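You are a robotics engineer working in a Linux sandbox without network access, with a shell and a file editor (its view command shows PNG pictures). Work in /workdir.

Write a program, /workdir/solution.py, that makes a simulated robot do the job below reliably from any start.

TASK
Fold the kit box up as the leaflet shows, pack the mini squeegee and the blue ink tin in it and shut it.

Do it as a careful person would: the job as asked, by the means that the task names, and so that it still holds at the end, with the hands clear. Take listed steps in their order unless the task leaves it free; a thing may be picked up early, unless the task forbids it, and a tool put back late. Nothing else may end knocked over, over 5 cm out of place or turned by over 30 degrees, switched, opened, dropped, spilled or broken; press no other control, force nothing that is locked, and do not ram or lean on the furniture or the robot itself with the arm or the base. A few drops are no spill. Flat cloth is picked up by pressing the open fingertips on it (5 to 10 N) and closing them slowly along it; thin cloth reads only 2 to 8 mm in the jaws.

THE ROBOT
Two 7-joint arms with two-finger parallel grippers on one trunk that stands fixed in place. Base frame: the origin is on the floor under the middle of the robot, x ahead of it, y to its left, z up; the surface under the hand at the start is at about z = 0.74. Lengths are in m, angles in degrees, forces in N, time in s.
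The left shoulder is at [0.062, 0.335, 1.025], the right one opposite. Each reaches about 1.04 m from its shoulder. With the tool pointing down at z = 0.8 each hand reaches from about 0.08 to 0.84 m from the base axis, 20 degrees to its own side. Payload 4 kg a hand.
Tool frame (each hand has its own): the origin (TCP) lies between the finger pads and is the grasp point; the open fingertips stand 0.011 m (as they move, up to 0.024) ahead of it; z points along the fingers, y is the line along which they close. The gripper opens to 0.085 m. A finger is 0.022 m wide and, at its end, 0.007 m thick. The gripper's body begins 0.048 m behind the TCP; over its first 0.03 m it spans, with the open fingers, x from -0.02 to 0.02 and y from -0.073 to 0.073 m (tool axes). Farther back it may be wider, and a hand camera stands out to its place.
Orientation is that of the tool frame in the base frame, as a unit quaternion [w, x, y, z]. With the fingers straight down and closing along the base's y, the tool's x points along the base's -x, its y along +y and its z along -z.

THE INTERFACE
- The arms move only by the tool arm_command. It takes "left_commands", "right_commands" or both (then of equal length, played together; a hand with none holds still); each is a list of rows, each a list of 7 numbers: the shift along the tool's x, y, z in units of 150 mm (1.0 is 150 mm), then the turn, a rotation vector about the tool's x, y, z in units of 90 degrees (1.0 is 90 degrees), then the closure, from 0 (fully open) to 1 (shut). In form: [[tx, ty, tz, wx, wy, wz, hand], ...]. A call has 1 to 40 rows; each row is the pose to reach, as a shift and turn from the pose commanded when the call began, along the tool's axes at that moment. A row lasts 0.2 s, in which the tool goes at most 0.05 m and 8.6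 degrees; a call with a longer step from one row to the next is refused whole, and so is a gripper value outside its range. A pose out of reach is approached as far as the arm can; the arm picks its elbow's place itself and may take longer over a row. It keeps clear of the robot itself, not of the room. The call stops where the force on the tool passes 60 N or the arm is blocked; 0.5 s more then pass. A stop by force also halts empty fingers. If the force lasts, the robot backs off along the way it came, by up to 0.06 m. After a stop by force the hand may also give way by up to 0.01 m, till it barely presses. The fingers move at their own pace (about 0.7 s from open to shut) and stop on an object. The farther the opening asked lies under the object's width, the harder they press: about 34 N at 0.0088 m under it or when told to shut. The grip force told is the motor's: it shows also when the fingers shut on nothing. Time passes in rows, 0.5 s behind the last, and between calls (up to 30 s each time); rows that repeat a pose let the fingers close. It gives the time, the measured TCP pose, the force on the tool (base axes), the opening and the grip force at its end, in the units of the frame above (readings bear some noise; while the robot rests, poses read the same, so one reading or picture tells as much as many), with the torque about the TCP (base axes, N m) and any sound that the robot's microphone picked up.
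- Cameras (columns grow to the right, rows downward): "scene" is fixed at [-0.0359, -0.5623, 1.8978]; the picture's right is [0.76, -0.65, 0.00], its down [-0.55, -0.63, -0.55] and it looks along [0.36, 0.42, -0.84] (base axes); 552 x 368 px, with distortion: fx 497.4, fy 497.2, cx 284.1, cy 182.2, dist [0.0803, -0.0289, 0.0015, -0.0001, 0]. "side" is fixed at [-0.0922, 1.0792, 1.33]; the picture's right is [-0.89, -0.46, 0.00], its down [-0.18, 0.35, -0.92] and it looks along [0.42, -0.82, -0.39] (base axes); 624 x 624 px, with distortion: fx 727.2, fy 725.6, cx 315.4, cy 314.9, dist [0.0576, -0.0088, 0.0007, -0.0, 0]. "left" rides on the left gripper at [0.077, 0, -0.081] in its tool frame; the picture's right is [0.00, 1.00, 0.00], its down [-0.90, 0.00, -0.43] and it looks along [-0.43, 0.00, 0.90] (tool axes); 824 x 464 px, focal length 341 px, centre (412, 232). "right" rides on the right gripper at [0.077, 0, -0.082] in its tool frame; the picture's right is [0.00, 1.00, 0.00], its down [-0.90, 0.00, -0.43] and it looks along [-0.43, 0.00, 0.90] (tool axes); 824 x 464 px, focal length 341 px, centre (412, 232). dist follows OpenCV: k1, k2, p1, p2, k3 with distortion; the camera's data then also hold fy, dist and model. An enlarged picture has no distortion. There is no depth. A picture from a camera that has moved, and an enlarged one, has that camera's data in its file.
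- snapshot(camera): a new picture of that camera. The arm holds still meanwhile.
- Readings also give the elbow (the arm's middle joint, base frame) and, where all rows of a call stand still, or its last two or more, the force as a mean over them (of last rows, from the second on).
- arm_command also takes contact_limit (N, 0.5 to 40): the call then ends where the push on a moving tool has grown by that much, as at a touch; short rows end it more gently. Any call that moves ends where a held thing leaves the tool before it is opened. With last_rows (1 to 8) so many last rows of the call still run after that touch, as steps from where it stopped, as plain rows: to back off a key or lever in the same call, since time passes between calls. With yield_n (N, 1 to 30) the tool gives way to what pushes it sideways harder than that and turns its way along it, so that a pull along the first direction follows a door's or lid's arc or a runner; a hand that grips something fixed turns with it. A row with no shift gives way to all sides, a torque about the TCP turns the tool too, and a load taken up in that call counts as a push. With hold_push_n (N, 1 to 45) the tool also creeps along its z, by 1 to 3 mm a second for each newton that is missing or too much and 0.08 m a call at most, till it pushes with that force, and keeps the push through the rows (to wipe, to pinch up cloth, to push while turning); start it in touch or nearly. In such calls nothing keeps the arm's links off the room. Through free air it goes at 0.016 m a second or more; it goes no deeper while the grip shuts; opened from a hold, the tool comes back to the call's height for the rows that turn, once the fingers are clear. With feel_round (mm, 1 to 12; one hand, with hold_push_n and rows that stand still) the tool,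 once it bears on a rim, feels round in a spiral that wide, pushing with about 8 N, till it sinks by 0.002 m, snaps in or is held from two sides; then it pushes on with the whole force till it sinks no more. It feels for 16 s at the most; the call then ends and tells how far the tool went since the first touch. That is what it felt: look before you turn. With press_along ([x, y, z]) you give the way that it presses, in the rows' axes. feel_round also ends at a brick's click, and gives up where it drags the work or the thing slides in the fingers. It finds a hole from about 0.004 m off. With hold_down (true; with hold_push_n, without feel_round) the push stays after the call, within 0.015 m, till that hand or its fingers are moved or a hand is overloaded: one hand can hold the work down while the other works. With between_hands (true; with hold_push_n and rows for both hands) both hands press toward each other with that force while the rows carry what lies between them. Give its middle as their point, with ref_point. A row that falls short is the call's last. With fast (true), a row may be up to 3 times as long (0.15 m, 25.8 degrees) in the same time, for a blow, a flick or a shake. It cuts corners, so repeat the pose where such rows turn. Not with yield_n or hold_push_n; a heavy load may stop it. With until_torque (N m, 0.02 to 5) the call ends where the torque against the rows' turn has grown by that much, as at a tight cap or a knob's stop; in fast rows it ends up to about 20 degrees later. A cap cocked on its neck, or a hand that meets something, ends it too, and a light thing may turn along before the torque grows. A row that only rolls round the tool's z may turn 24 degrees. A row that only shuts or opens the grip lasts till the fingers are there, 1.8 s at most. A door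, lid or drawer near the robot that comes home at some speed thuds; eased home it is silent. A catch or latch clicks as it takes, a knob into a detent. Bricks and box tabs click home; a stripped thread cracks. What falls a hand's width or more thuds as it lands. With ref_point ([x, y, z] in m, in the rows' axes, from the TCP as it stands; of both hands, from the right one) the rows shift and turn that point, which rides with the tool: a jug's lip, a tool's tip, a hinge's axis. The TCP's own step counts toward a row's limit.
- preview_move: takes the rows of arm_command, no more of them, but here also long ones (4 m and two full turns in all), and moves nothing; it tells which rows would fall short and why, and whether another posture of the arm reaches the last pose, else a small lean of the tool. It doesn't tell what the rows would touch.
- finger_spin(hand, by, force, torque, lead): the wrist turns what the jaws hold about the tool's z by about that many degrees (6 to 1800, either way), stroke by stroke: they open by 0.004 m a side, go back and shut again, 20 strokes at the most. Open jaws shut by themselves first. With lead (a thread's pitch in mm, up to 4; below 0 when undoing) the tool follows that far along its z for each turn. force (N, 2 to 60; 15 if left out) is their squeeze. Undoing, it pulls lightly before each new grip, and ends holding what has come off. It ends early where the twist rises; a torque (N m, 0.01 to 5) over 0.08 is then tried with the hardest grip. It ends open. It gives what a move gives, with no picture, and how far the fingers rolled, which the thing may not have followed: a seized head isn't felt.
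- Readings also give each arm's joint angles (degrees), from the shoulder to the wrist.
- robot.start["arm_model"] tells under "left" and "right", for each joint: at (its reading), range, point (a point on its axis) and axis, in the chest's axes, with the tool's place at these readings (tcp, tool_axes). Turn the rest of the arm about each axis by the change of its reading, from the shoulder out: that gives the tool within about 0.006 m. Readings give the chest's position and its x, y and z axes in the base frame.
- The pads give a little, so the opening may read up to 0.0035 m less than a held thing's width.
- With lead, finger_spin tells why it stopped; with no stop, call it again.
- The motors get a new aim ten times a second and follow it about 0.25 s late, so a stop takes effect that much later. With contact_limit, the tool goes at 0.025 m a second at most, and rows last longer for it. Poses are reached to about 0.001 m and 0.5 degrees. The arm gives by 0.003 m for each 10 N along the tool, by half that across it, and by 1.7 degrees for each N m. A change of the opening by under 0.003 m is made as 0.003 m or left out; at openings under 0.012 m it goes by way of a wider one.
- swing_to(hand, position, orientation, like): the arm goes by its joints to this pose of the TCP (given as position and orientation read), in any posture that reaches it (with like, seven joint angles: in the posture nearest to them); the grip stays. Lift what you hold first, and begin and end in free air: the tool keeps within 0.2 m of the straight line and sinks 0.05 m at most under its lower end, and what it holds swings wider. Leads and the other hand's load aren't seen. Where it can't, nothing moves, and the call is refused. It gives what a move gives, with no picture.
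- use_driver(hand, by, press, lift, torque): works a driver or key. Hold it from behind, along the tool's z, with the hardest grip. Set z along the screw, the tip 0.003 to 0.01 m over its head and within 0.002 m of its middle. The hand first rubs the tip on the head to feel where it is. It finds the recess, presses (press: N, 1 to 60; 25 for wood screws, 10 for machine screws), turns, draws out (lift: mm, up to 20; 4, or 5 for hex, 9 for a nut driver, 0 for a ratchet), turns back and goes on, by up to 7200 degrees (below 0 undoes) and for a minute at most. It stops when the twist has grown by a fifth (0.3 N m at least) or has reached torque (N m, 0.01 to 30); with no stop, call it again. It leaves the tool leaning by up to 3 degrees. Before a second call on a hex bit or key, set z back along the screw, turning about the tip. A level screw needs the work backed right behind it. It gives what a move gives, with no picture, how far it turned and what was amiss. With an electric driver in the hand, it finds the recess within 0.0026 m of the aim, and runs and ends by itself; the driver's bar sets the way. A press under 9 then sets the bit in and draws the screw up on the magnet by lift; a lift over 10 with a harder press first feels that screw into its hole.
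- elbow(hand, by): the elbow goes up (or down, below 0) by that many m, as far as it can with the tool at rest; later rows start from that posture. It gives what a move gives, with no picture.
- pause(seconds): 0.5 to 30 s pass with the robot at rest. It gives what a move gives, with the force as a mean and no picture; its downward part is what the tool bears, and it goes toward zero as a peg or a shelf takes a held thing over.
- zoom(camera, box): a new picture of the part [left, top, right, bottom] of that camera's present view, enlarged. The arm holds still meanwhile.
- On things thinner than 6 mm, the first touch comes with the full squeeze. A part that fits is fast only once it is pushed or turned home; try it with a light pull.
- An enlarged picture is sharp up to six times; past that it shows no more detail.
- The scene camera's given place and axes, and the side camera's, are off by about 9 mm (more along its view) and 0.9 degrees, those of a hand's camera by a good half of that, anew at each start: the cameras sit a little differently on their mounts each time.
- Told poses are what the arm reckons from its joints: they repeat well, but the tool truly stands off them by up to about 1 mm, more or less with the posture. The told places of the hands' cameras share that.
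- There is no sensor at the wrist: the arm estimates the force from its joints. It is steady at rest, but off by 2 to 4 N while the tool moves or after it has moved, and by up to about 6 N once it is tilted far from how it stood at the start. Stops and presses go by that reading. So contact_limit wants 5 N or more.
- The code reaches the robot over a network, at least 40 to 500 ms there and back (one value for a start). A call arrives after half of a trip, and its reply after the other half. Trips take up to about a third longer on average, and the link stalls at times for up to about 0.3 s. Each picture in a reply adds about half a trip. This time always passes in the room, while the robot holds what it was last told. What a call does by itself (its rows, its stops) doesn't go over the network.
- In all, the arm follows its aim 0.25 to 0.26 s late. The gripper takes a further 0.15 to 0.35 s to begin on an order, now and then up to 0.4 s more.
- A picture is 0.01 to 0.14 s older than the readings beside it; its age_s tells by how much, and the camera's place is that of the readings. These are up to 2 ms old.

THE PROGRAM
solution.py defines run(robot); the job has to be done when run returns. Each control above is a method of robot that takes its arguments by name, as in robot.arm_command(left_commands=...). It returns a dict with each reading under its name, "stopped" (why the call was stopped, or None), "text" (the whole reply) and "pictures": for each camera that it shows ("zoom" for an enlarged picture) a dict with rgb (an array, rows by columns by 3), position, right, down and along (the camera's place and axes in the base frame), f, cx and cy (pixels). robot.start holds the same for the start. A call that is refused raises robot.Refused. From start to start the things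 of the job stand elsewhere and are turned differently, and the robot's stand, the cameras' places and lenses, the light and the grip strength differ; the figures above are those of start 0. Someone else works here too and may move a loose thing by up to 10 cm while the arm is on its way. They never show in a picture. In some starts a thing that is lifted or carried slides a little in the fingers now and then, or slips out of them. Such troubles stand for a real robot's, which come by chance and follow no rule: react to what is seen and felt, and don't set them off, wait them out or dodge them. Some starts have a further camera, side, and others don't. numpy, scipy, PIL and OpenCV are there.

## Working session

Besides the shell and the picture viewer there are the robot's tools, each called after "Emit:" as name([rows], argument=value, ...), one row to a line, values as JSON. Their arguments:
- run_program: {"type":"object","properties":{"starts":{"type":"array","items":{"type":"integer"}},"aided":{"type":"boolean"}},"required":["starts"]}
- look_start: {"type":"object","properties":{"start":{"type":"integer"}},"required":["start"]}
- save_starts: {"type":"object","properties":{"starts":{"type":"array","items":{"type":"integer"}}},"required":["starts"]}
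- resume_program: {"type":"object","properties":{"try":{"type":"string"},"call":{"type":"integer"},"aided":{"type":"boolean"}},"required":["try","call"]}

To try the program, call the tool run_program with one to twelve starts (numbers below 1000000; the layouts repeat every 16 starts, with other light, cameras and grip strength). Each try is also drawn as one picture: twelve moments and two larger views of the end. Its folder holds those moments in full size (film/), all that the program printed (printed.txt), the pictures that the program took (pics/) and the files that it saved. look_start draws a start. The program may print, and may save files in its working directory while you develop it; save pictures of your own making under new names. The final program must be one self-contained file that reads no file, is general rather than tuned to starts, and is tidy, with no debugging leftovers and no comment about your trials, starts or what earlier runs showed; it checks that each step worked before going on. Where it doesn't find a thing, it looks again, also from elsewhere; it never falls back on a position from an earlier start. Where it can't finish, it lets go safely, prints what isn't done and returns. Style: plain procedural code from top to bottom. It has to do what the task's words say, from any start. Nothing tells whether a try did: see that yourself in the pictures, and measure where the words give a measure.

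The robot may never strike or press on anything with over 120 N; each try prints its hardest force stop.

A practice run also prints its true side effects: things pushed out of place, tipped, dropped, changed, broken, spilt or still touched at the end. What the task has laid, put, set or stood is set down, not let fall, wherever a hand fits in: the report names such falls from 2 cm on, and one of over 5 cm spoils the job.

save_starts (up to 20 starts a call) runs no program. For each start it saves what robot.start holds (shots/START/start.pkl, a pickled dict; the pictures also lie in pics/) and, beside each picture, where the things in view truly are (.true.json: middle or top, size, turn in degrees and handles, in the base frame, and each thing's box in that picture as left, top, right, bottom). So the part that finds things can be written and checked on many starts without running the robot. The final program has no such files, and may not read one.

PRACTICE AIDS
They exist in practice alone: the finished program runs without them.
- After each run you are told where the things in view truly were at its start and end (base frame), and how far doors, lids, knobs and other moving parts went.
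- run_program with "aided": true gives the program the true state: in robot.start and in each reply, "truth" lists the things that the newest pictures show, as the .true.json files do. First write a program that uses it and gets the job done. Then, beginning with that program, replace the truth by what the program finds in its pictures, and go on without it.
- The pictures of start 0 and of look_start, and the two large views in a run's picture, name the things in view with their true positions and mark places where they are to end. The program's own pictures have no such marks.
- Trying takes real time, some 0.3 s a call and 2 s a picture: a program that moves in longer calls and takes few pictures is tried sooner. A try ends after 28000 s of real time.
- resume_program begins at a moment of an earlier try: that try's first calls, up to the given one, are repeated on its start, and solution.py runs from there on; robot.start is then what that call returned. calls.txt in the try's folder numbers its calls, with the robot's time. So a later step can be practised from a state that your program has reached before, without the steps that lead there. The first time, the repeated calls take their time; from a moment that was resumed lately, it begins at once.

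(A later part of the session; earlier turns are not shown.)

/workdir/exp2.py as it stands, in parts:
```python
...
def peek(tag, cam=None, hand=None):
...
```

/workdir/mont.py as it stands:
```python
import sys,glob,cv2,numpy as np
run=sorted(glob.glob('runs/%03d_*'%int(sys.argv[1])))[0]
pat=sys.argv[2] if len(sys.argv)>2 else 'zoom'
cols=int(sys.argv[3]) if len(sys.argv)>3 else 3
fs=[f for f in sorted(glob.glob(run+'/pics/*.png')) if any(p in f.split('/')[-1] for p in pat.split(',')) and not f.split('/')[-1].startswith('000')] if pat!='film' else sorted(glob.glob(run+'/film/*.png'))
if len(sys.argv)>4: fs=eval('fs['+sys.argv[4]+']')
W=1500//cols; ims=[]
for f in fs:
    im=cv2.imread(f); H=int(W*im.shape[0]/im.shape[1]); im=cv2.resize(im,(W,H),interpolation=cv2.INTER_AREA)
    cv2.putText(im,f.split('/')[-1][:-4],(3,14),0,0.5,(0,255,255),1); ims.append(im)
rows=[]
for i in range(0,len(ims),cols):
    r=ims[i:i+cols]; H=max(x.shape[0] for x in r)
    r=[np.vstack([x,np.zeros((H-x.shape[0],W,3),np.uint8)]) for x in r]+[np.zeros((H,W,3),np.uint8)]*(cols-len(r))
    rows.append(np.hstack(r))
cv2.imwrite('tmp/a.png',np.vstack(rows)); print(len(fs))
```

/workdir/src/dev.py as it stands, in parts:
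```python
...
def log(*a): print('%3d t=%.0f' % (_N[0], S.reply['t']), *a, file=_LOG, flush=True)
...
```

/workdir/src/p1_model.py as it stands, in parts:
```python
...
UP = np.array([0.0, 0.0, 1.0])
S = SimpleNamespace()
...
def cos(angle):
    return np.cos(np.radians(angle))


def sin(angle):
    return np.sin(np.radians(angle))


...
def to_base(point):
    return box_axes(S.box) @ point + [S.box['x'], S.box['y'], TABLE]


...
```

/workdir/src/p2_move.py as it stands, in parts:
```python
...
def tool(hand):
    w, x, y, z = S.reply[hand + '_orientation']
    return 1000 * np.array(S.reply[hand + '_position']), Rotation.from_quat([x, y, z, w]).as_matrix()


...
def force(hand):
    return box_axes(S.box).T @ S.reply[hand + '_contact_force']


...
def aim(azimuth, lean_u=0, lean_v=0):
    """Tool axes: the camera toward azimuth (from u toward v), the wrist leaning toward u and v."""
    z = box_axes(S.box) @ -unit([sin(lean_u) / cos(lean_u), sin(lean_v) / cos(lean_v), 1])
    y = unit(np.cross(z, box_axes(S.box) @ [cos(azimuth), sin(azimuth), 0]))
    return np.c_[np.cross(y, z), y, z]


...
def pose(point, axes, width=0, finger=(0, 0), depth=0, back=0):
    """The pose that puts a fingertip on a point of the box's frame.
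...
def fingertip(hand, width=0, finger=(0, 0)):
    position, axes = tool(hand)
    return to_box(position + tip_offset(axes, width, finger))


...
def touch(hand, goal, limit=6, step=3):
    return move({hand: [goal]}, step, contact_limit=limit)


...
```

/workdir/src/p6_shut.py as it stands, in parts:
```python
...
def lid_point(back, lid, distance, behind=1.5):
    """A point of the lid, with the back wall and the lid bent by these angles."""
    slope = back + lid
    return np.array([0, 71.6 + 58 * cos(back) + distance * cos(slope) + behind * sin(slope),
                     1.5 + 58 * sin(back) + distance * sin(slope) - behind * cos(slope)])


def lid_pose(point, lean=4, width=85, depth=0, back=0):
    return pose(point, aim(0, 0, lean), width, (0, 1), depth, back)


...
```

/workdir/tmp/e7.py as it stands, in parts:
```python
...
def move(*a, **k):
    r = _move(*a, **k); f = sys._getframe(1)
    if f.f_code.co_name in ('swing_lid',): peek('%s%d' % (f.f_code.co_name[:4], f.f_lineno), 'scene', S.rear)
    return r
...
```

```bash
cd /workdir && ls runs/055_start1/film; grep swing_lid runs/056_start1/moves.txt | cut -c1-125 | sed -n 3,8p; awk '$1>=316 && $1<=332' runs/055_start1/moves.txt | sed 's/shut_lid:[0-9]*//' | cut -c1-125; python3 - <<'E'
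import cv2,glob,numpy as np
fs=sorted(glob.glob('/workdir/runs/055_start1/film/*.png'))
ims=[cv2.imread(f) for f in fs[9:11]]
print([i.shape for i in ims])
H,W=ims[0].shape[:2]
cv2.imwrite('/workdir/tmp/a.png',np.hstack([cv2.resize(i[int(.25*H):int(.85*H),int(.38*W):int(.78*W)],(700,700),interpolation=cv2.INTER_CUBIC) for i in ims]))
E
```

```text
00_0s.png
01_44s.png
02_67s.png
03_100s.png
04_155s.png
05_236s.png
06_309s.png
07_443s.png
08_618s.png
09_804s.png
10_894s.png
11_1002s.png
292 692.8 swing_lid:1167 _go:1376 right [ -1.  -29.8 138.7] [-0.2  2.  -0.5] 62.5 [ 45  33  14  98 -31  45 -12] 
294 695.0 swing_lid:1170 _go:1376 right [ -1.2 -22.6 127.4] [ 0.7 -1.5  2. ] 62.7 [ 53  37  20  92 -21  52 -23] 
296 696.8 swing_lid:1170 _go:1376 right [ -1.3  -5.6 120.1] [ 0.5 -3.   1.4] 63.1 [ 50  35  18  96 -24  47 -18] 
298 699.4 swing_lid:1170 _go:1376 right [ -1.2 -22.2  90. ] [-0.3 -1.2  1.2] 63.1 [ 62  48  26  80 -12  63 -35] 
300 702.2 swing_lid:1173 _go:1376 right [ -1.4 -15.7 106.7] [ 0.3  1.4 -2.5] 72.8 [ 30  35   0 107 -44  34   8] 
302 705.0 swing_lid:1175 _go:1376 right [ -1.4 -22.1  89.1] [ 1.1  2.  -0.2] 72.4 [ 36  37   5 104 -39  34   0] 
316 760.5 travel:307  right [-76.   97.9 273.8] [ 0.1  1.6 -1.5] 85.1 [ 18   2  -2 117 -29  50 101] 
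317 764.0 travel:307  right [-17.6 181.5 272.9] [ 0.2 -0.2 -2.4] 85.1 [ -2  20  17 115 -56  78  71] 
318 766.1 travel:307  right [ -0.9 205.6 189.7] [-0.5  0.9 -2.7] 85.1 [ -9  38  17 115 -62  81  67] 
319 773.2 swing_lid:1165  right [  0.  -30.6 160.8] [ 0.9  2.  -1. ] 85.1 [ 18  40   5 118 -91  60  64] 
320 775.3 swing_lid:1166  right [  0.  -11.2 145.1] [ 0.3  0.8 -1.1] 62.5 [ 22  36   8 117 -83  53  54] 
321 777.1 swing_lid:1167  right [  0.3 -28.7 136.1] [-1.2  1.2 -0.8] 62.7 [ 59  36  36  98 -45  52  -1] 
322 779.0 swing_lid:1170  right [ -0.3 -21.7 124.8] [-1.2 -1.2  1.4] 62.7 [ 65  41  41  92 -36  58 -12] 
323 780.5 swing_lid:1170  right [  0.3  -4.7 117.8] [-0.3 -1.9  1.9] 63.1 [ 62  39  39  96 -38  54  -7] 
324 782.9 swing_lid:1170  right [ -0.  -21.2  88. ] [-0.4 -0.7  1.5] 62.7 [ 71  53  46  80 -28  68 -24] 
325 785.2 swing_lid:1173  right [  0.5 -12.1 104.6] [ 0.9  0.  -0.4] 72.4 [ 46  36  24 108 -58  43  19] 
326 787.5 swing_lid:1175  right [  0.8 -16.6  89.3] [-0.7  4.   3.1] 74.8 [ 51  38  28 105 -54  43  11] 
328 801.7 swing_lid:1177  right [ -0.4 -19.9  96.7] [-0.4 -0.3 -1.7] 72.4 [ 52  38  28 104 -53  44  10] 
329 804.4 swing_lid:1178  right [  0.3 -19.5 286.6] [ 0.5 -0.1 -2.3] 71.9 [ 58  24  37  88 -35  68 -12] 
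330 807.9 travel:307 inspect_lid:1183  right [-64.9   0.3 279.6] [ 1.5  0.2 -2.5] 84.7 [ 60  14  21  97 -11  60  55] 
331 811.6 travel:307 inspect_lid:1183  right [-131.7   20.3  239.1] [-0.   1.4 -1.9] 84.7 [ 65  12   9 106   8  56 120] 
332 812.5 travel:302 inspect_lid:1184  left [ 58.  -87.8  81.1] [ 0.2  1.2 -1.3] 0.0 [-14  63  -9 106 -75  67  76] 
[(400, 640, 3), (400, 640, 3)]
```

View /workdir/tmp/a.png

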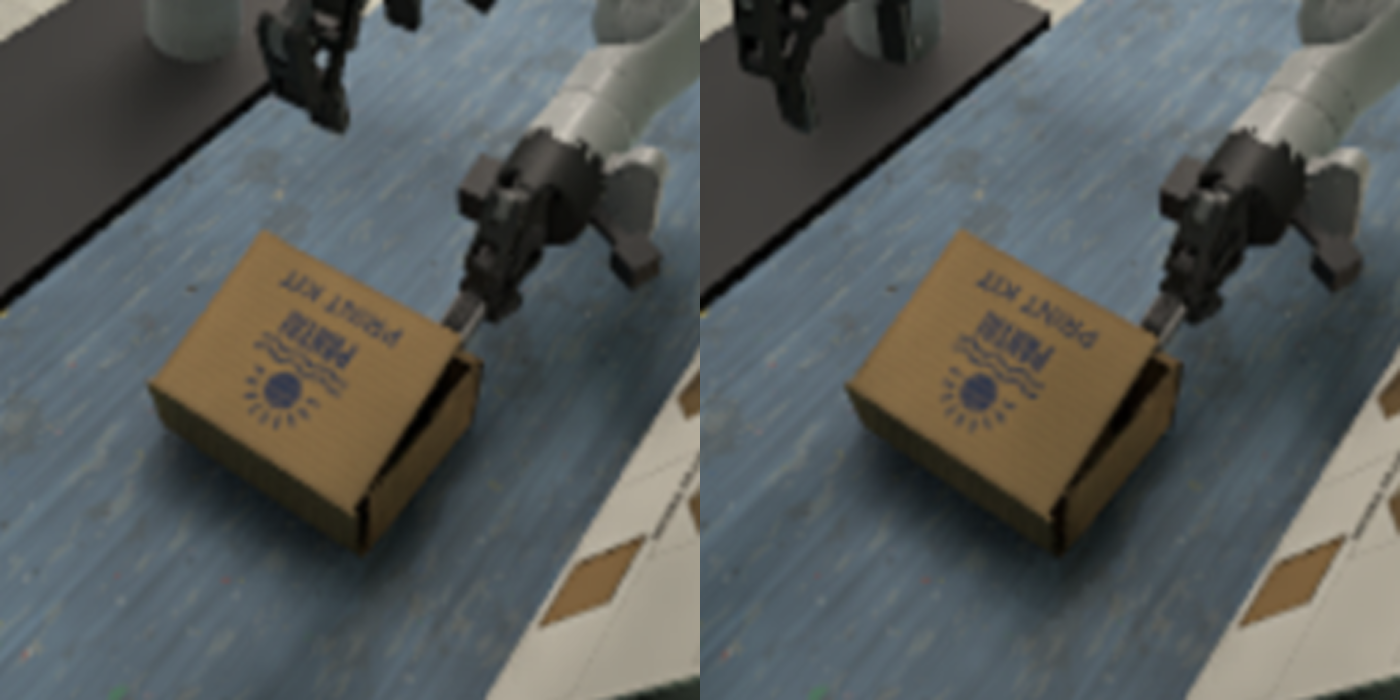

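```bash
cd /workdir && cat > tmp/e8.py <<'E'
_WATCH=('back','lid','flap',('wing',-1),('wing',1),('side',-1),('side',1)); _FOCUS=(0,-20,80,110)
def go():
    S.pressing = {S.front}; S.load = None; hand, width = S.rear, 62
    S.box.update(x=438.0, y=3.9, yaw=1.0)
    def tuck(back, lid, flap):
        slope = back + lid + flap
        point = lid_point(back, lid, 133, 0) + [0, 28 * cos(slope) + 1.5 * sin(slope), 28 * sin(slope) - 1.5 * cos(slope)]
        lean = 180 - back - lid - np.degrees(np.arcsin((28 * sin(flap) - 1.5 * cos(flap) + 1.5) / width))
        return pose(point, aim(0, 0, lean), width, (0, -1))
    S.aim[hand] = tuck(84, 63, 118)
    peek('293', 'scene', hand); peek('293', 'side', hand)
    for angles in ((85, 66, 119), (85, 69, 120), (86, 76, 120), (86, 80, 118)):
        move({hand: [tuck(*angles)]}, 5, 4); peek(str(angles), 'scene', hand)
    peek('end', 'side', hand)
E
python3 exp2.py 55 1 293 tmp/e8.py
```

```text
055_start1 293
```

Emit:
resume_program(try="055_start1", call=293, aided=true)

```text
start 1: the program ran to its end; ended at 707 s after 13 calls; force stops 0; side effects: kit front is still touched; kit roll is still touched; kit lid is still touched; kit flap is still touched; picture: runs/057_start1/film.png
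truly, at the start (base frame, m): kit box middle [0.473, 0.141, 0.741], turned -177.0 degrees; mini squeegee middle [0.422, -0.268, 0.748], turned -22.0 degrees; kit box inside top [0.473, 0.14, 0.743], turned -177.0 degrees; blue ink tin middle [0.354, -0.185, 0.748], turned 89.0 degrees; kit box front wall middle [0.468, 0.242, 0.741], turned to -0.0 degrees (shut 90.0, open 0.0); kit box wall top middle [0.467, 0.274, 0.741], turned to -0.0 degrees (shut 90.0, open 0.0); kit box left front ear middle [0.584, 0.244, 0.741], turned to -0.0 degrees (shut 90.0, open 0.0); kit box inner wall middle [0.465, 0.306, 0.741], turned to -0.0 degrees (shut 90.0, open 0.0); kit box left side middle [0.588, 0.147, 0.741], turned to -0.0 degrees (shut 90.0, open 0.0); kit box right front ear middle [0.353, 0.234, 0.741], turned to -0.0 degrees (shut 90.0, open 0.0); kit box lid flap middle [0.486, -0.145, 0.741], turned to -0.0 degrees (shut 90.0, open 0.0); kit box right side middle [0.357, 0.136, 0.741], turned to -0.0 degrees (shut 90.0, open 0.0); box leaflet middle [0.727, 0.074, 0.873], turned -89.0 degrees; kit box back wall middle [0.477, 0.041, 0.741], turned to -0.0 degrees (shut 90.0, open 0.0); kit box right lid wing middle [0.378, -0.063, 0.741], turned to 0.0 degrees (shut 90.0, open 0.0); kit box left back ear middle [0.593, 0.049, 0.741], turned to 0.0 degrees (shut 90.0, open 0.0)
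truly, at the end (base frame, m): kit box middle [0.436, 0.002, 0.741], turned -180.0 degrees; mini squeegee middle [0.439, -0.007, 0.751], turned -1.0 degrees; kit box lid flap middle [0.436, 0.051, 0.806], turned to 79.7 degrees (shut 90.0, open 0.0); kit box left front ear middle [0.492, 0.071, 0.77], turned to 90.0 degrees (shut 90.0, open 0.0); kit box lid middle [0.436, -0.023, 0.812], turned to 95.0 degrees (shut 90.0, open 0.0); kit box wall top middle [0.436, 0.07, 0.799], turned to 92.1 degrees (shut 90.0, open 0.0); kit box inner wall middle [0.436, 0.067, 0.77], turned to 88.0 degrees (shut 90.0, open 0.0); kit box front wall middle [0.436, 0.074, 0.771], turned to 90.4 degrees (shut 90.0, open 0.0); kit box left lid wing middle [0.497, -0.019, 0.81], turned to 172.0 degrees (shut 90.0, open 0.0); kit box right lid wing middle [0.376, -0.02, 0.81], turned to 172.0 degrees (shut 90.0, open 0.0); kit box left side middle [0.522, 0.003, 0.771], turned to 91.3 degrees (shut 90.0, open 0.0); kit box right side middle [0.35, 0.002, 0.771], turned to 91.3 degrees (shut 90.0, open 0.0); kit box back wall middle [0.436, -0.079, 0.769], turned to 71.0 degrees (shut 90.0, open 0.0); kit box left back ear middle [0.493, -0.064, 0.77], turned to 92.7 degrees (shut 90.0, open 0.0); kit box right back ear middle [0.38, -0.064, 0.77], turned to 92.7 degrees (shut 90.0, open 0.0); box leaflet middle [0.727, 0.074, 0.873], turned -89.0 degrees
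truly, parts that move: kit box front wall turns from 90 (shut) to 0 (open) degrees: -0 at the start, -0 to 90.4 on the way, 90.4 at the end; kit box wall top turns from 90 (shut) to 0 (open) degrees: -0 at the start, -0 to 92.1 on the way, 92.1 at the end; kit box left front ear turns from 90 (shut) to 0 (open) degrees: -0 at the start, -0 to 90 on the way, 90 at the end; kit box inner wall turns from 90 (shut) to 0 (open) degrees: -0 at the start, -0 to 88.4 on the way, 88 at the end; kit box left side turns from 90 (shut) to 0 (open) degrees: -0 at the start, -0 to 91.3 on the way, 91.3 at the end; kit box right front ear turns from 90 (shut) to 0 (open) degrees: -0 at the start, -0 to 90 on the way, 90 at the end; kit box lid flap turns from 90 (shut) to 0 (open) degrees: -0 at the start, -0 to 93.5 on the way, 79.7 at the end; kit box right side turns from 90 (shut) to 0 (open) degrees: -0 at the start, -0 to 91.3 on the way, 91.3 at the end
The box is folded, packed and shut.
```

```bash
cd /workdir && cut -c1-190 runs/057_start1/log.txt; python3 mont.py 57 zoom 4
```

```text
294 t=697 293        back=69 lid=80 flap=71 w-=158 w+=158 s-=91 s+=91 w=63.6/3N [ 0.5 -2.2  3.8] clicks 2 box [-2.   0.9  1. ] -180.0
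295 t=697 293        back=69 lid=80 flap=71 w-=158 w+=158 s-=91 s+=91 w=63.6/3N [ 0.5 -2.2  3.8] clicks 2 box [-2.   0.9  1. ] -180.0
298 t=700 (85, 66, 119) back=69 lid=85 flap=72 w-=163 w+=163 s-=91 s+=91 w=63.1/3N [-2.1 -2.1  3.5] clicks 2 box [-2.   0.9  1. ] -180.0
301 t=703 (85, 69, 120) back=69 lid=88 flap=75 w-=165 w+=165 s-=91 s+=91 w=62.7/3N [-0.6 -0.9  1.8] clicks 2 box [-2.   0.9  1. ] -180.0
303 t=705 (86, 76, 120) back=69 lid=94 flap=76 w-=172 w+=172 s-=91 s+=91 w=62.7/2N [-0.4 -0.2  1.3] clicks 2 box [-2.   0.9  1. ] -180.0
305 t=706 (86, 80, 118) back=71 lid=95 flap=80 w-=172 w+=172 s-=91 s+=91 w=62.7/1N [-0.1 -0.4  4. ] clicks 2 box [-2.   1.9  1. ] -180.0
306 t=706 end        back=71 lid=95 flap=80 w-=172 w+=172 s-=91 s+=91 w=62.7/1N [-0.1 -0.4  4. ] clicks 2 box [-2.   1.9  1. ] -180.0
306 t=706 END clicks 2
7
```

View /workdir/tmp/a.png

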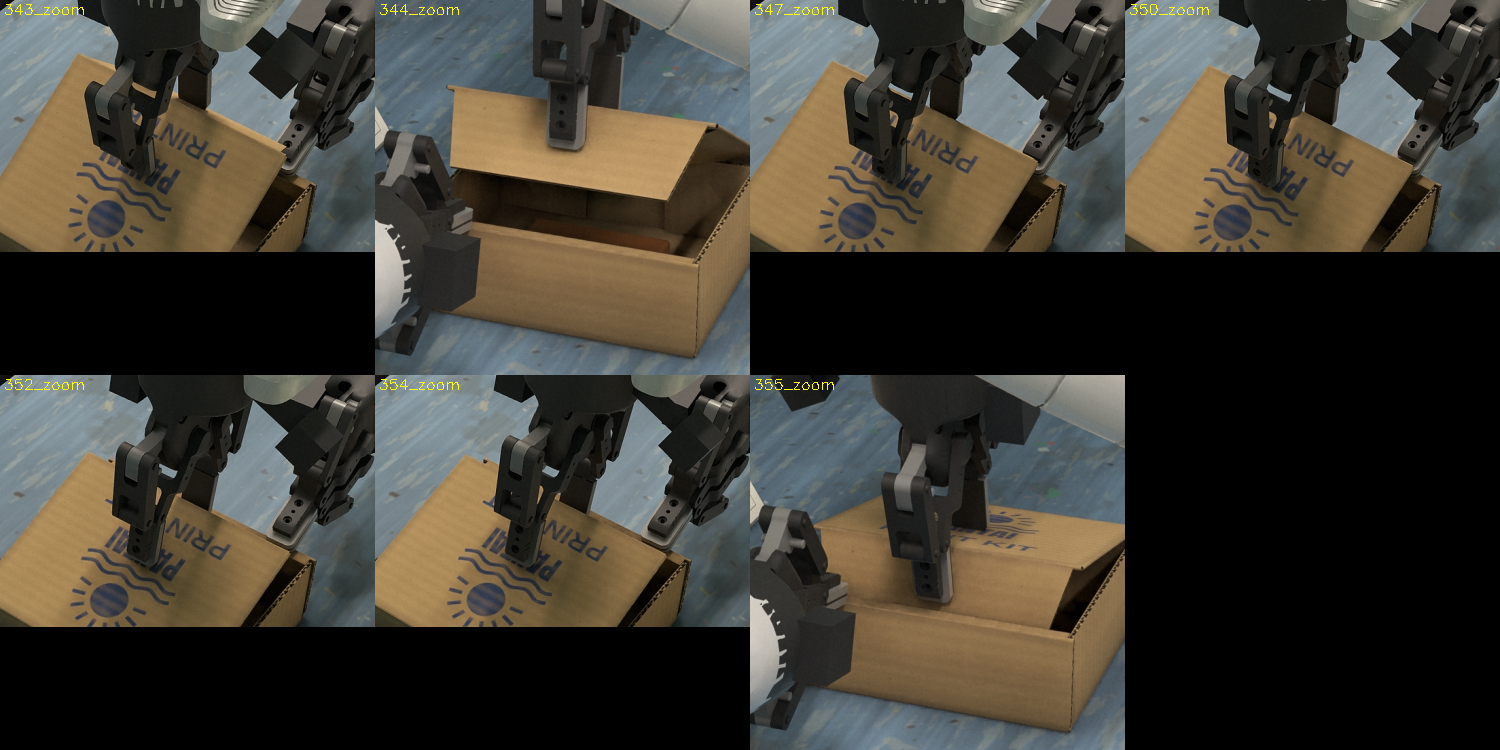

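```bash
cd /workdir && cat > tmp/e9.py <<'E'
_WATCH=('back','lid','flap',('wing',-1),('wing',1),('ear',-1,1),('ear',1,1)); _FOCUS=(0,60,70,150)
def go():
    S.pressing = {S.front}; S.load = None; hand = S.rear
    S.box.update(x=438.0, y=3.9, yaw=1.0)
    S.aim[hand] = lid_pose(lid_point(12, 27, 110), 60)
    peek('288', 'scene', hand)
    for back, lid in ((18,27),(30,27),(45,28),(60,30),(70,32),(78,34),(85,36),(90,38),(91,45),(90,57)):
        move({hand: [lid_pose(lid_point(back, lid, 109), 60)]}, 8); peek(str((back, lid)), 'scene', hand)
E
python3 exp2.py 55 1 288 tmp/e9.py
```

```text
055_start1 288
```

Emit:
resume_program(try="055_start1", call=288, aided=true)

```text
start 1: the program ran to its end; ended at 698 s after 21 calls; force stops 0; side effects: kit front is still touched; kit roll is still touched; kit lid is still touched; picture: runs/058_start1/film.png
truly, at the start (base frame, m): kit box middle [0.473, 0.141, 0.741], turned -177.0 degrees; mini squeegee middle [0.422, -0.268, 0.748], turned -22.0 degrees; kit box inside top [0.473, 0.14, 0.743], turned -177.0 degrees; blue ink tin middle [0.354, -0.185, 0.748], turned 89.0 degrees; kit box front wall middle [0.468, 0.242, 0.741], turned to -0.0 degrees (shut 90.0, open 0.0); kit box wall top middle [0.467, 0.274, 0.741], turned to -0.0 degrees (shut 90.0, open 0.0); kit box left front ear middle [0.584, 0.244, 0.741], turned to -0.0 degrees (shut 90.0, open 0.0); kit box inner wall middle [0.465, 0.306, 0.741], turned to -0.0 degrees (shut 90.0, open 0.0); kit box left side middle [0.588, 0.147, 0.741], turned to -0.0 degrees (shut 90.0, open 0.0); kit box right front ear middle [0.353, 0.234, 0.741], turned to -0.0 degrees (shut 90.0, open 0.0); kit box lid flap middle [0.486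, -0.145, 0.741], turned to -0.0 degrees (shut 90.0, open 0.0); kit box right side middle [0.357, 0.136, 0.741], turned to -0.0 degrees (shut 90.0, open 0.0); box leaflet middle [0.727, 0.074, 0.873], turned -89.0 degrees; kit box back wall middle [0.477, 0.041, 0.741], turned to -0.0 degrees (shut 90.0, open 0.0); kit box right lid wing middle [0.378, -0.063, 0.741], turned to 0.0 degrees (shut 90.0, open 0.0); kit box left back ear middle [0.593, 0.049, 0.741], turned to 0.0 degrees (shut 90.0, open 0.0)
truly, at the end (base frame, m): kit box middle [0.436, 0.003, 0.741], turned 180.0 degrees; mini squeegee middle [0.439, -0.006, 0.751], turned -1.0 degrees; kit box lid flap middle [0.436, 0.057, 0.878], turned to 16.1 degrees (shut 90.0, open 0.0); kit box wall top middle [0.436, 0.071, 0.799], turned to 92.5 degrees (shut 90.0, open 0.0); kit box front wall middle [0.436, 0.074, 0.771], turned to 90.4 degrees (shut 90.0, open 0.0); kit box inner wall middle [0.436, 0.068, 0.77], turned to 87.9 degrees (shut 90.0, open 0.0); kit box lid middle [0.436, -0.022, 0.835], turned to 66.7 degrees (shut 90.0, open 0.0); kit box left side middle [0.522, 0.003, 0.771], turned to 91.3 degrees (shut 90.0, open 0.0); kit box left lid wing middle [0.5, -0.013, 0.826], turned to 144.7 degrees (shut 90.0, open 0.0); kit box right lid wing middle [0.372, -0.012, 0.826], turned to 144.6 degrees (shut 90.0, open 0.0); kit box left back ear middle [0.497, -0.049, 0.77], turned to 123.0 degrees (shut 90.0, open 0.0); kit box right side middle [0.35, 0.003, 0.771], turned to 91.3 degrees (shut 90.0, open 0.0); kit box right back ear middle [0.375, -0.049, 0.77], turned to 123.2 degrees (shut 90.0, open 0.0); kit box back wall middle [0.436, -0.073, 0.77], turned to 80.5 degrees (shut 90.0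, open 0.0); box leaflet middle [0.727, 0.074, 0.873], turned -89.0 degrees
truly, parts that move: kit box front wall turns from 90 (shut) to 0 (open) degrees: -0 at the start, -0 to 90.4 on the way, 90.4 at the end; kit box wall top turns from 90 (shut) to 0 (open) degrees: -0 at the start, -0 to 92.5 on the way, 92.5 at the end; kit box left front ear turns from 90 (shut) to 0 (open) degrees: -0 at the start, -0 to 90.2 on the way, 90 at the end; kit box inner wall turns from 90 (shut) to 0 (open) degrees: -0 at the start, -0 to 88.4 on the way, 87.9 at the end; kit box left side turns from 90 (shut) to 0 (open) degrees: -0 at the start, -0 to 91.3 on the way, 91.3 at the end; kit box right front ear turns from 90 (shut) to 0 (open) degrees: -0 at the start, -0 to 90.1 on the way, 90 at the end; kit box lid flap turns from 90 (shut) to 0 (open) degrees: -0 at the start, -0 to 93.5 on the way, 16.1 at the end; kit box right side turns from 90 (shut) to 0 (open) degrees: -0 at the start, -0 to 91.3 on the way, 91.3 at the end
The box is folded, packed and shut.
```

```bash
cd /workdir && cut -c1-130 runs/058_start1/log.txt; python3 mont.py 58 zoom 4 ":8"
```

```text
289 t=679 288        back=0 lid=43 flap=14 w-=100 w+=100 e++=88 w=85.1/1N [-1.8  8.3 -0.2] clicks 2 box [-2.  -0.1  1. ] -179.0
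291 t=681 (18, 27)   back=3 lid=48 flap=4 w-=100 w+=100 e++=88 w=85.1/0N [-0.5  4.6 -2.3] clicks 2 box [-2.  -0.1  1. ] -179.0
293 t=683 (30, 27)   back=14 lid=49 flap=16 w-=100 w+=100 e++=88 w=85.1/0N [-0.1  1.9 -3.6] clicks 2 box [-2.  -0.1  1. ] -179.0
295 t=685 (45, 28)   lid=52 flap=16 w-=100 w+=100 e++=88 w=85.1/0N [-0.3  3.2 -4.1] clicks 2 box [-2.  -0.1  1. ] -179.0
297 t=687 (60, 30)   lid=57 flap=16 w-=100 w+=100 e++=88 w=85.1/1N [-0.2  2.3 -2.2] clicks 2 box [-2.  -0.1  1. ] -180.0
299 t=689 (70, 32)   lid=60 flap=16 w-=100 w+=100 e++=88 w=85.1/0N [ 0.   3.9 -3.6] clicks 2 box [-2.   0.9  1. ] -180.0
301 t=691 (78, 34)   lid=62 flap=16 w-=100 w+=100 e++=93 w=85.1/0N [ 0.4  4.5 -0.9] clicks 2 box [-2.   0.9  1. ] -180.0
303 t=692 (85, 36)   lid=60 flap=16 w-=100 w+=100 e++=119 w=86.0/0N [-0.3  8.1  0.6] clicks 2 box [-2.  -0.1  4. ] -180.0
305 t=694 (90, 38)   back=66 lid=59 flap=16 w-=102 w+=102 e++=128 w=83.6/0N [-0.4 11.   4.8] clicks 2 box [-2.  -0.1  9. ] -180.0
307 t=696 (91, 45)   lid=60 flap=16 w-=129 w+=130 e++=128 w=86.0/0N [ 2.4  4.6 -0.9] clicks 2 box [-2.   0.9  2. ] 180.0
309 t=697 (90, 57)   lid=67 flap=16 w-=145 w+=145 e++=123 w=86.0/0N [ 1.3  2.4 -0.2] clicks 2 box [-2.   0.9  1. ] 180.0
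309 t=697 END clicks 2
8
```

View /workdir/tmp/a.png

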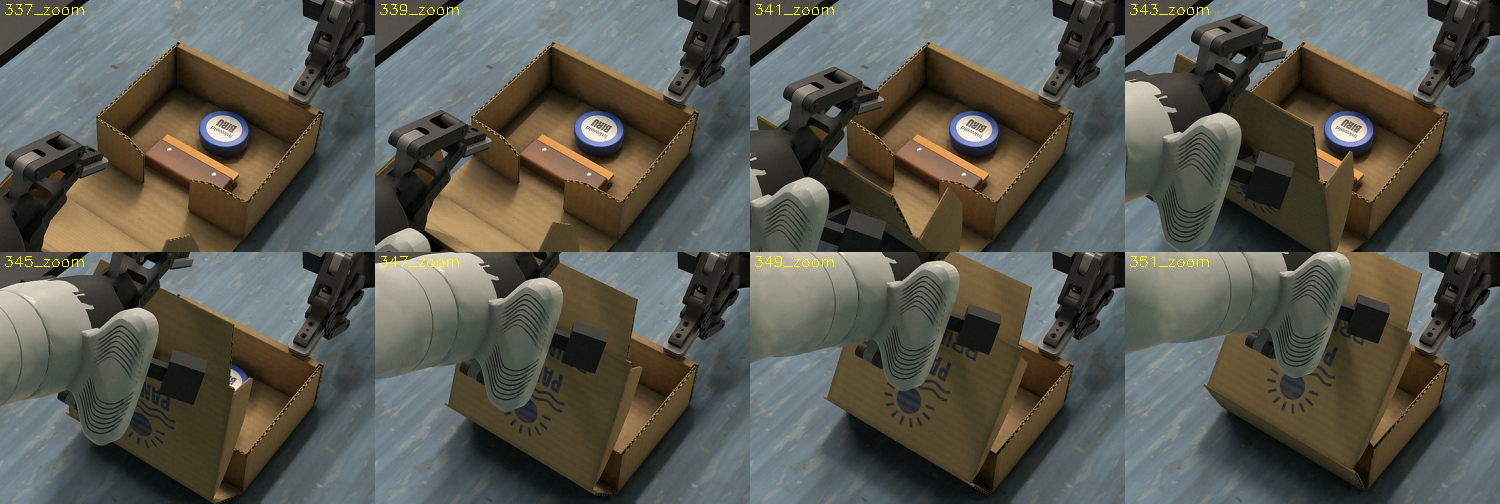

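```bash
cd /workdir && for d in 055_start1 056_start1 055_start6 055_start12 055_start3 055_start4 055_start15; do echo $d; grep "lift_lid" runs/$d/moves.txt | sed 's/shut_lid:[0-9]*//; s/_go:[0-9]*//; s/touch:253//' | sed -n 3,7p | awk -F'[][]' '{printf "[%s][%s]%s | ", $2,$4,$5} END{print ""}' | tr -s ' '; done
```

```text
055_start1
[ -0.3 225.6 13.1][0.3 2.1 1.6] 85.6 | [ 0.4 221.9 13.8][-1.3 17.2 4.4] 85.6 | [ -1.3 210.3 67.2][-2. 13.2 1.4] 85.6 | [ 0.3 218.3 109.3][-2.1 4.2 -2.4] 85.1 | [ 0.5 205.3 123.4][-1.8 8.3 -0.2] 85.1 | 
056_start1
[ 0.8 226. 12.4][0.5 1.9 2.3] 86.0 | [ 0.7 222. 13.5][ 0.6 16.3 5. ] 85.6 | [ -1.6 210.6 66.2][-1.8 12.6 2. ] 85.6 | [ -0.4 217. 108.6][-0.9 0.9 -3.7] 85.1 | [ 0. 202.3 122. ][-0.5 2.8 -3.5] 85.1 | 
055_start6
[ 0. 224. 13.5][-2.8 1.5 3.5] 85.5 | [ 0. 222.6 14.1][-0.5 14.7 3.9] 85.5 | [ -1.4 211.6 67.8][-1.7 10.1 3.2] 85.5 | [ -0.2 217.6 109.2][-2.5 1.9 0. ] 85.1 | [ -0.1 203. 122.4][-2.3 2.5 -0.9] 85.1 | 
055_start12
[ 0.1 226.3 11.9][0.1 0.6 5.5] 86.2 | [ 0.6 221.4 12.9][ 0.1 13.2 8.1] 85.4 | [ -1.7 209.8 65.3][-1.3 10.6 3.6] 85.4 | [ -0.2 216.1 107.1][ 1.3 -0.3 0.1] 85.0 | [ -0.2 201.1 121.2][-0.3 -0.5 -0.1] 85.0 | 
055_start3
[ 0.7 225.3 12.7][0.9 1.1 2.3] 86.1 | [ 0.6 221.9 13.8][ 1. 15.7 3.9] 85.6 | [ -1.1 210.2 67.2][-0.6 10.5 1.3] 85.6 | [ -0.1 215.9 109.1][ 1.1 -0.6 -4.4] 85.3 | [ 0.1 201.7 122.6][ 2.2 1. -2.9] 85.3 | 
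055_start4
[ 0.6 224.7 13.5][0.4 0. 2.5] 85.6 | [ 0.5 221.2 13.9][-1.1 10.9 4.3] 85.6 | [ -1.7 210.5 67.7][-1.2 9. 2.6] 85.6 | [ -0.3 217.4 108.6][-0.5 0.3 -2.8] 85.1 | [ -0.8 202.9 122.4][-0. 1. -2.4] 85.1 | 
055_start15
[ -0.5 225.2 15.5][ 1.2 -0.3 3.2] 85.3 | [ 0.1 220.8 15.4][-0.8 9.7 5. ] 85.5 | [ -0.9 209.3 70.2][0.2 8.6 4.3] 85.5 | [ 0.1 216.8 108.4][ 3.4 -4.1 0.2] 85.3 | [ 0.6 201.7 122.3][ 3.6 -4.1 1.8] 85.3 | 
```

```bash
cd /workdir && cat > tmp/e9.py <<'E'
_WATCH=('back','lid','flap'); _FOCUS=(0,200,70,120)
def go():
    S.pressing = {S.front}; S.load = None; hand = S.rear
    S.box.update(x=438.0, y=3.9, yaw=1.0)
    p, a = tool(hand); S.aim[hand] = (p + to_base(np.array([0, -4., 2])) - to_base(np.zeros(3)), a, 85)
    peek('286', hand, hand); log(fingertip(hand, 85, (0, 1)))
    for back, lid, distance, lean, up in ((1, 25, 128, 18, 2), (2, 26, 128, 32, 3), (4, 27, 128, 46, 6), (5, 27, 129, 58, 10), (7,27,118,60,0), (12,27,110,60,0), (18,27,109,60,0)):
        move({hand: [lid_pose(lid_point(back, lid, distance), lean, back=up)]}, 6, 6); peek(str((back, lid, lean)), hand, hand); log(fingertip(hand, 85, (0, 1)))
E
python3 exp2.py 55 1 286 tmp/e9.py
```

```text
055_start1 286
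```

Emit:
resume_program(try="055_start1", call=286, aided=true)

```text
start 1: the program ran to its end; ended at 686 s after 15 calls; force stops 0; side effects: kit front is still touched; kit roll is still touched; kit lid is still touched; kit flap is still touched; picture: runs/059_start1/film.png
truly, at the start (base frame, m): kit box middle [0.473, 0.141, 0.741], turned -177.0 degrees; mini squeegee middle [0.422, -0.268, 0.748], turned -22.0 degrees; kit box inside top [0.473, 0.14, 0.743], turned -177.0 degrees; blue ink tin middle [0.354, -0.185, 0.748], turned 89.0 degrees; kit box front wall middle [0.468, 0.242, 0.741], turned to -0.0 degrees (shut 90.0, open 0.0); kit box wall top middle [0.467, 0.274, 0.741], turned to -0.0 degrees (shut 90.0, open 0.0); kit box left front ear middle [0.584, 0.244, 0.741], turned to -0.0 degrees (shut 90.0, open 0.0); kit box inner wall middle [0.465, 0.306, 0.741], turned to -0.0 degrees (shut 90.0, open 0.0); kit box left side middle [0.588, 0.147, 0.741], turned to -0.0 degrees (shut 90.0, open 0.0); kit box right front ear middle [0.353, 0.234, 0.741], turned to -0.0 degrees (shut 90.0, open 0.0); kit box lid flap middle [0.486, -0.145, 0.741], turned to -0.0 degrees (shut 90.0, open 0.0); kit box right side middle [0.357, 0.136, 0.741], turned to -0.0 degrees (shut 90.0, open 0.0); box leaflet middle [0.727, 0.074, 0.873], turned -89.0 degrees; kit box back wall middle [0.477, 0.041, 0.741], turned to -0.0 degrees (shut 90.0, open 0.0); kit box right lid wing middle [0.378, -0.063, 0.741], turned to 0.0 degrees (shut 90.0, open 0.0); kit box left back ear middle [0.593, 0.049, 0.741], turned to 0.0 degrees (shut 90.0, open 0.0)
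truly, at the end (base frame, m): kit box middle [0.436, 0.004, 0.741], turned -179.0 degrees; mini squeegee middle [0.438, -0.027, 0.751], turned 1.0 degrees; kit box inside top [0.436, 0.002, 0.743], turned -179.0 degrees; blue ink tin middle [0.44, 0.03, 0.751], turned -176.0 degrees; kit box lid flap middle [0.439, -0.228, 0.864], turned to -5.9 degrees (shut 90.0, open 0.0); kit box left front ear middle [0.493, 0.072, 0.77], turned to 90.0 degrees (shut 90.0, open 0.0); kit box wall top middle [0.436, 0.071, 0.799], turned to 91.0 degrees (shut 90.0, open 0.0); kit box front wall middle [0.436, 0.075, 0.771], turned to 90.4 degrees (shut 90.0, open 0.0); kit box inner wall middle [0.436, 0.068, 0.771], turned to 88.3 degrees (shut 90.0, open 0.0); kit box lid middle [0.438, -0.168, 0.795], turned to 48.2 degrees (shut 90.0, open 0.0); kit box left side middle [0.523, 0.004, 0.771], turned to 90.1 degrees (shut 90.0, open 0.0); kit box left lid wing middle [0.516, -0.153, 0.812], turned to 99.7 degrees (shut 90.0, open 0.0); kit box right lid wing middle [0.36, -0.155, 0.812], turned to 99.9 degrees (shut 90.0, open 0.0); kit box back wall middle [0.437, -0.097, 0.743], turned to 2.4 degrees (shut 90.0, open 0.0); kit box left back ear middle [0.494, -0.065, 0.77], turned to 88.4 degrees (shut 90.0, open 0.0); kit box right back ear middle [0.38, -0.067, 0.77], turned to 86.3 degrees (shut 90.0, open 0.0)
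truly, parts that move: kit box front wall turns from 90 (shut) to 0 (open) degrees: -0 at the start, -0 to 90.4 on the way, 90.4 at the end; kit box wall top turns from 90 (shut) to 0 (open) degrees: -0 at the start, -0 to 91 on the way, 91 at the end; kit box left front ear turns from 90 (shut) to 0 (open) degrees: -0 at the start, -0 to 90 on the way, 90 at the end; kit box inner wall turns from 90 (shut) to 0 (open) degrees: -0 at the start, -0 to 88.4 on the way, 88.3 at the end; kit box left side turns from 90 (shut) to 0 (open) degrees: -0 at the start, -0 to 90.1 on the way, 90.1 at the end; kit box right front ear turns from 90 (shut) to 0 (open) degrees: -0 at the start, -0 to 90 on the way, 90 at the end; kit box lid flap turns from 90 (shut) to 0 (open) degrees: -0 at the start, -5.9 to 93.5 on the way, -5.9 at the end; kit box right side turns from 90 (shut) to 0 (open) degrees: -0 at the start, -0 to 90 on the way, 90 at the end
The box is folded, packed and shut.
```

```bash
cd /workdir && cut -c1-100 runs/059_start1/log.txt; python3 mont.py 59 right 4 "-8:"
```

```text
287 t=674 286        back=0 lid=24 flap=70 w=85.6/1N [-2.  13.2  1.4] clicks 2 box [-2.  -0.1  1. ] 
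287 t=674 [ -1.7 251.9  54.6]
289 t=676 (1, 25, 18) back=4 lid=23 flap=64 w=85.1/1N [ 0.8  3.6 -0.5] clicks 2 box [-2.  -0.1  1. ]
289 t=676 [  1.4 243.7  53.4]
291 t=678 (2, 26, 32) back=8 lid=19 flap=51 w=85.1/0N [-0.9  1.1 -2.4] clicks 2 box [-2.  -0.1  1. ]
291 t=678 [  1.7 239.4  57.4]
293 t=680 (4, 27, 46) back=9 lid=20 flap=36 w=85.1/1N [-0.1  4.4 -2.7] clicks 2 box [-2.  -0.1  1. ]
293 t=680 [  2.3 234.8  64.1]
295 t=681 (5, 27, 58) back=8 lid=22 flap=24 w=85.1/1N [-1.8  4.6 -2. ] clicks 2 box [-2.  -0.1  1. ]
295 t=681 [  2.4 231.6  66.8]
297 t=682 (7, 27, 60) back=9 lid=23 flap=19 w=85.1/0N [-1.2  6.5 -2. ] clicks 2 box [-2.  -0.1  1. ]
297 t=682 [  2.3 229.9  71.5]
299 t=684 (12, 27, 60) back=0 lid=43 flap=4 w=85.1/0N [-0.7  8.2  0.5] clicks 2 box [-2.  -0.1  1. ]
299 t=684 [  2.6 216.9  81.4]
301 t=686 (18, 27, 60) back=2 lid=48 flap=-6 w=85.1/1N [ 2.2  3.9 -1.8] clicks 2 box [-2.  -0.1  1. 
301 t=686 [  2.5 205.2  94.5]
301 t=686 END clicks 2
8
```

View /workdir/tmp/a.png

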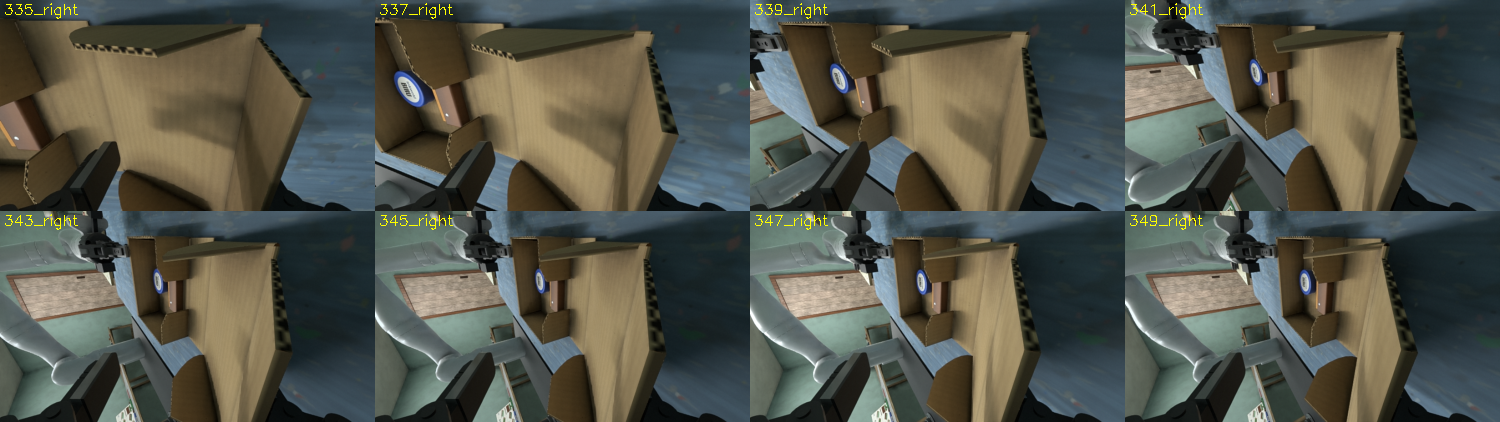

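```bash
cd /workdir && grep -h "swing_lid" runs/04[68]_start*/moves.txt runs/055_start*/moves.txt | awk -F'[][]' '{split($2,a," "); if (a[3]>133 && a[3]<143) printf "%s/%s ", a[2], a[3]}'; echo; cat > tmp/e9.py <<'E'
_WATCH=('back','lid','flap',('wing',-1),('ear',1,1)); _FOCUS=(0,100,70,150)
def go():
    S.pressing = {S.front}; S.load = None; hand = S.rear
    S.box.update(x=438.0, y=3.9, yaw=1.0); S.box.update({'back': 0, 'lid': 0})
    touch(hand, lid_pose((0, 266, -10)), 14, 2)
    floor = fingertip(hand, 85, (0, 1))[2] - 0.3
    move({hand: [lid_pose((0, 266, floor)), lid_pose((0, 256, floor))]}, 4)
    edge = fingertip(hand, 85, (0, 1))[1] - 264.1
    lag = np.clip((8.1 + edge) * 9 / max(force(hand)[1], 1), 6, 11)
    move({hand: [lid_pose((0, 129.6 + edge + (134.5 - lag) * cos(a), floor + 134.5 * sin(a))) for a in range(0, 25, 3)]}, 8)
    end = fingertip(hand, 85, (0, 1)) * [0, 1, 1] + 2 * UP
    peek('lifted', hand, hand); log(edge, lag, end)
    for lean, push in ((18, 4), (32, 3), (46, 4), (60, 7)):
        move({hand: [lid_pose(end - push * np.array([0, cos(24), sin(24)]), lean, back=2)]}, 6, 6); peek(str((lean, push)), hand, hand); log(fingertip(hand, 85, (0, 1)))
    for back, lid, d in ((5, 24, 118), (12, 25, 110), (30,26,109),(45,28,109),(60,30,109),(70,32,109),(80,35,109),(90,38,109),(90,48,109),(90,57,109)):
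        move({hand: [lid_pose(lid_point(back, lid, d), 60)]}, 8); peek(str((back, lid)), 'side' if back > 20 else hand, hand)
E
python3 exp2.py 55 1 283 tmp/e9.py
```

```text
-30.5/138.6 -29.7/137.4 -30.5/138.6 -30.9/137.5 -30.2/138.1 -29.5/137. -30.3/136.7 -29.3/139.1 -29.9/138.2 -29.6/140.1 -28.7/136.1 -28.8/136.7 -28.7/136.2 -31.7/136.8 -30.4/137.3 -30.8/138.7 -29.3/137.8 -28.5/139.8 
055_start1 283
```

Emit:
resume_program(try="055_start1", call=283, aided=true)

```text
start 1: the program ran to its end; ended at 701 s after 32 calls; force stops 0; side effects: kit front is still touched; kit roll is still touched; kit lid is still touched; picture: runs/060_start1/film.png
truly, at the start (base frame, m): kit box middle [0.473, 0.141, 0.741], turned -177.0 degrees; mini squeegee middle [0.422, -0.268, 0.748], turned -22.0 degrees; kit box inside top [0.473, 0.14, 0.743], turned -177.0 degrees; blue ink tin middle [0.354, -0.185, 0.748], turned 89.0 degrees; kit box front wall middle [0.468, 0.242, 0.741], turned to -0.0 degrees (shut 90.0, open 0.0); kit box wall top middle [0.467, 0.274, 0.741], turned to -0.0 degrees (shut 90.0, open 0.0); kit box left front ear middle [0.584, 0.244, 0.741], turned to -0.0 degrees (shut 90.0, open 0.0); kit box inner wall middle [0.465, 0.306, 0.741], turned to -0.0 degrees (shut 90.0, open 0.0); kit box left side middle [0.588, 0.147, 0.741], turned to -0.0 degrees (shut 90.0, open 0.0); kit box right front ear middle [0.353, 0.234, 0.741], turned to -0.0 degrees (shut 90.0, open 0.0); kit box lid flap middle [0.486, -0.145, 0.741], turned to -0.0 degrees (shut 90.0, open 0.0); kit box right side middle [0.357, 0.136, 0.741], turned to -0.0 degrees (shut 90.0, open 0.0); box leaflet middle [0.727, 0.074, 0.873], turned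 -89.0 degrees; kit box back wall middle [0.477, 0.041, 0.741], turned to -0.0 degrees (shut 90.0, open 0.0); kit box right lid wing middle [0.378, -0.063, 0.741], turned to 0.0 degrees (shut 90.0, open 0.0); kit box left back ear middle [0.593, 0.049, 0.741], turned to 0.0 degrees (shut 90.0, open 0.0)
truly, at the end (base frame, m): kit box middle [0.436, 0.003, 0.741], turned -180.0 degrees; mini squeegee middle [0.438, -0.028, 0.751], turned 0.0 degrees; kit box lid flap middle [0.436, 0.069, 0.864], turned to 45.7 degrees (shut 90.0, open 0.0); kit box wall top middle [0.436, 0.071, 0.799], turned to 91.0 degrees (shut 90.0, open 0.0); kit box front wall middle [0.436, 0.075, 0.771], turned to 90.4 degrees (shut 90.0, open 0.0); kit box inner wall middle [0.436, 0.067, 0.771], turned to 88.3 degrees (shut 90.0, open 0.0); kit box lid middle [0.436, -0.011, 0.835], turned to 57.5 degrees (shut 90.0, open 0.0); kit box left lid wing middle [0.514, 0.003, 0.819], turned to 99.6 degrees (shut 90.0, open 0.0); kit box left side middle [0.522, 0.003, 0.771], turned to 90.1 degrees (shut 90.0, open 0.0); kit box right lid wing middle [0.358, 0.003, 0.819], turned to 99.8 degrees (shut 90.0, open 0.0); kit box left back ear middle [0.493, -0.065, 0.77], turned to 90.0 degrees (shut 90.0, open 0.0); kit box right side middle [0.349, 0.003, 0.771], turned to 90.0 degrees (shut 90.0, open 0.0); kit box back wall middle [0.436, -0.068, 0.771], turned to 90.4 degrees (shut 90.0, open 0.0); kit box right back ear middle [0.379, -0.065, 0.771], turned to 90.0 degrees (shut 90.0, open 0.0); box leaflet middle [0.727, 0.074, 0.873], turned -89.0 degrees
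truly, parts that move: kit box front wall turns from 90 (shut) to 0 (open) degrees: -0 at the start, -0 to 90.4 on the way, 90.4 at the end; kit box wall top turns from 90 (shut) to 0 (open) degrees: -0 at the start, -0 to 91 on the way, 91 at the end; kit box left front ear turns from 90 (shut) to 0 (open) degrees: -0 at the start, -0 to 90 on the way, 90 at the end; kit box inner wall turns from 90 (shut) to 0 (open) degrees: -0 at the start, -0 to 88.4 on the way, 88.3 at the end; kit box left side turns from 90 (shut) to 0 (open) degrees: -0 at the start, -0 to 90.1 on the way, 90.1 at the end; kit box right front ear turns from 90 (shut) to 0 (open) degrees: -0 at the start, -0 to 90 on the way, 90 at the end; kit box lid flap turns from 90 (shut) to 0 (open) degrees: -0 at the start, -0 to 93.3 on the way, 45.7 at the end; kit box right side turns from 90 (shut) to 0 (open) degrees: -0 at the start, -0 to 90 on the way, 90 at the end
The box is folded, packed and shut.
```

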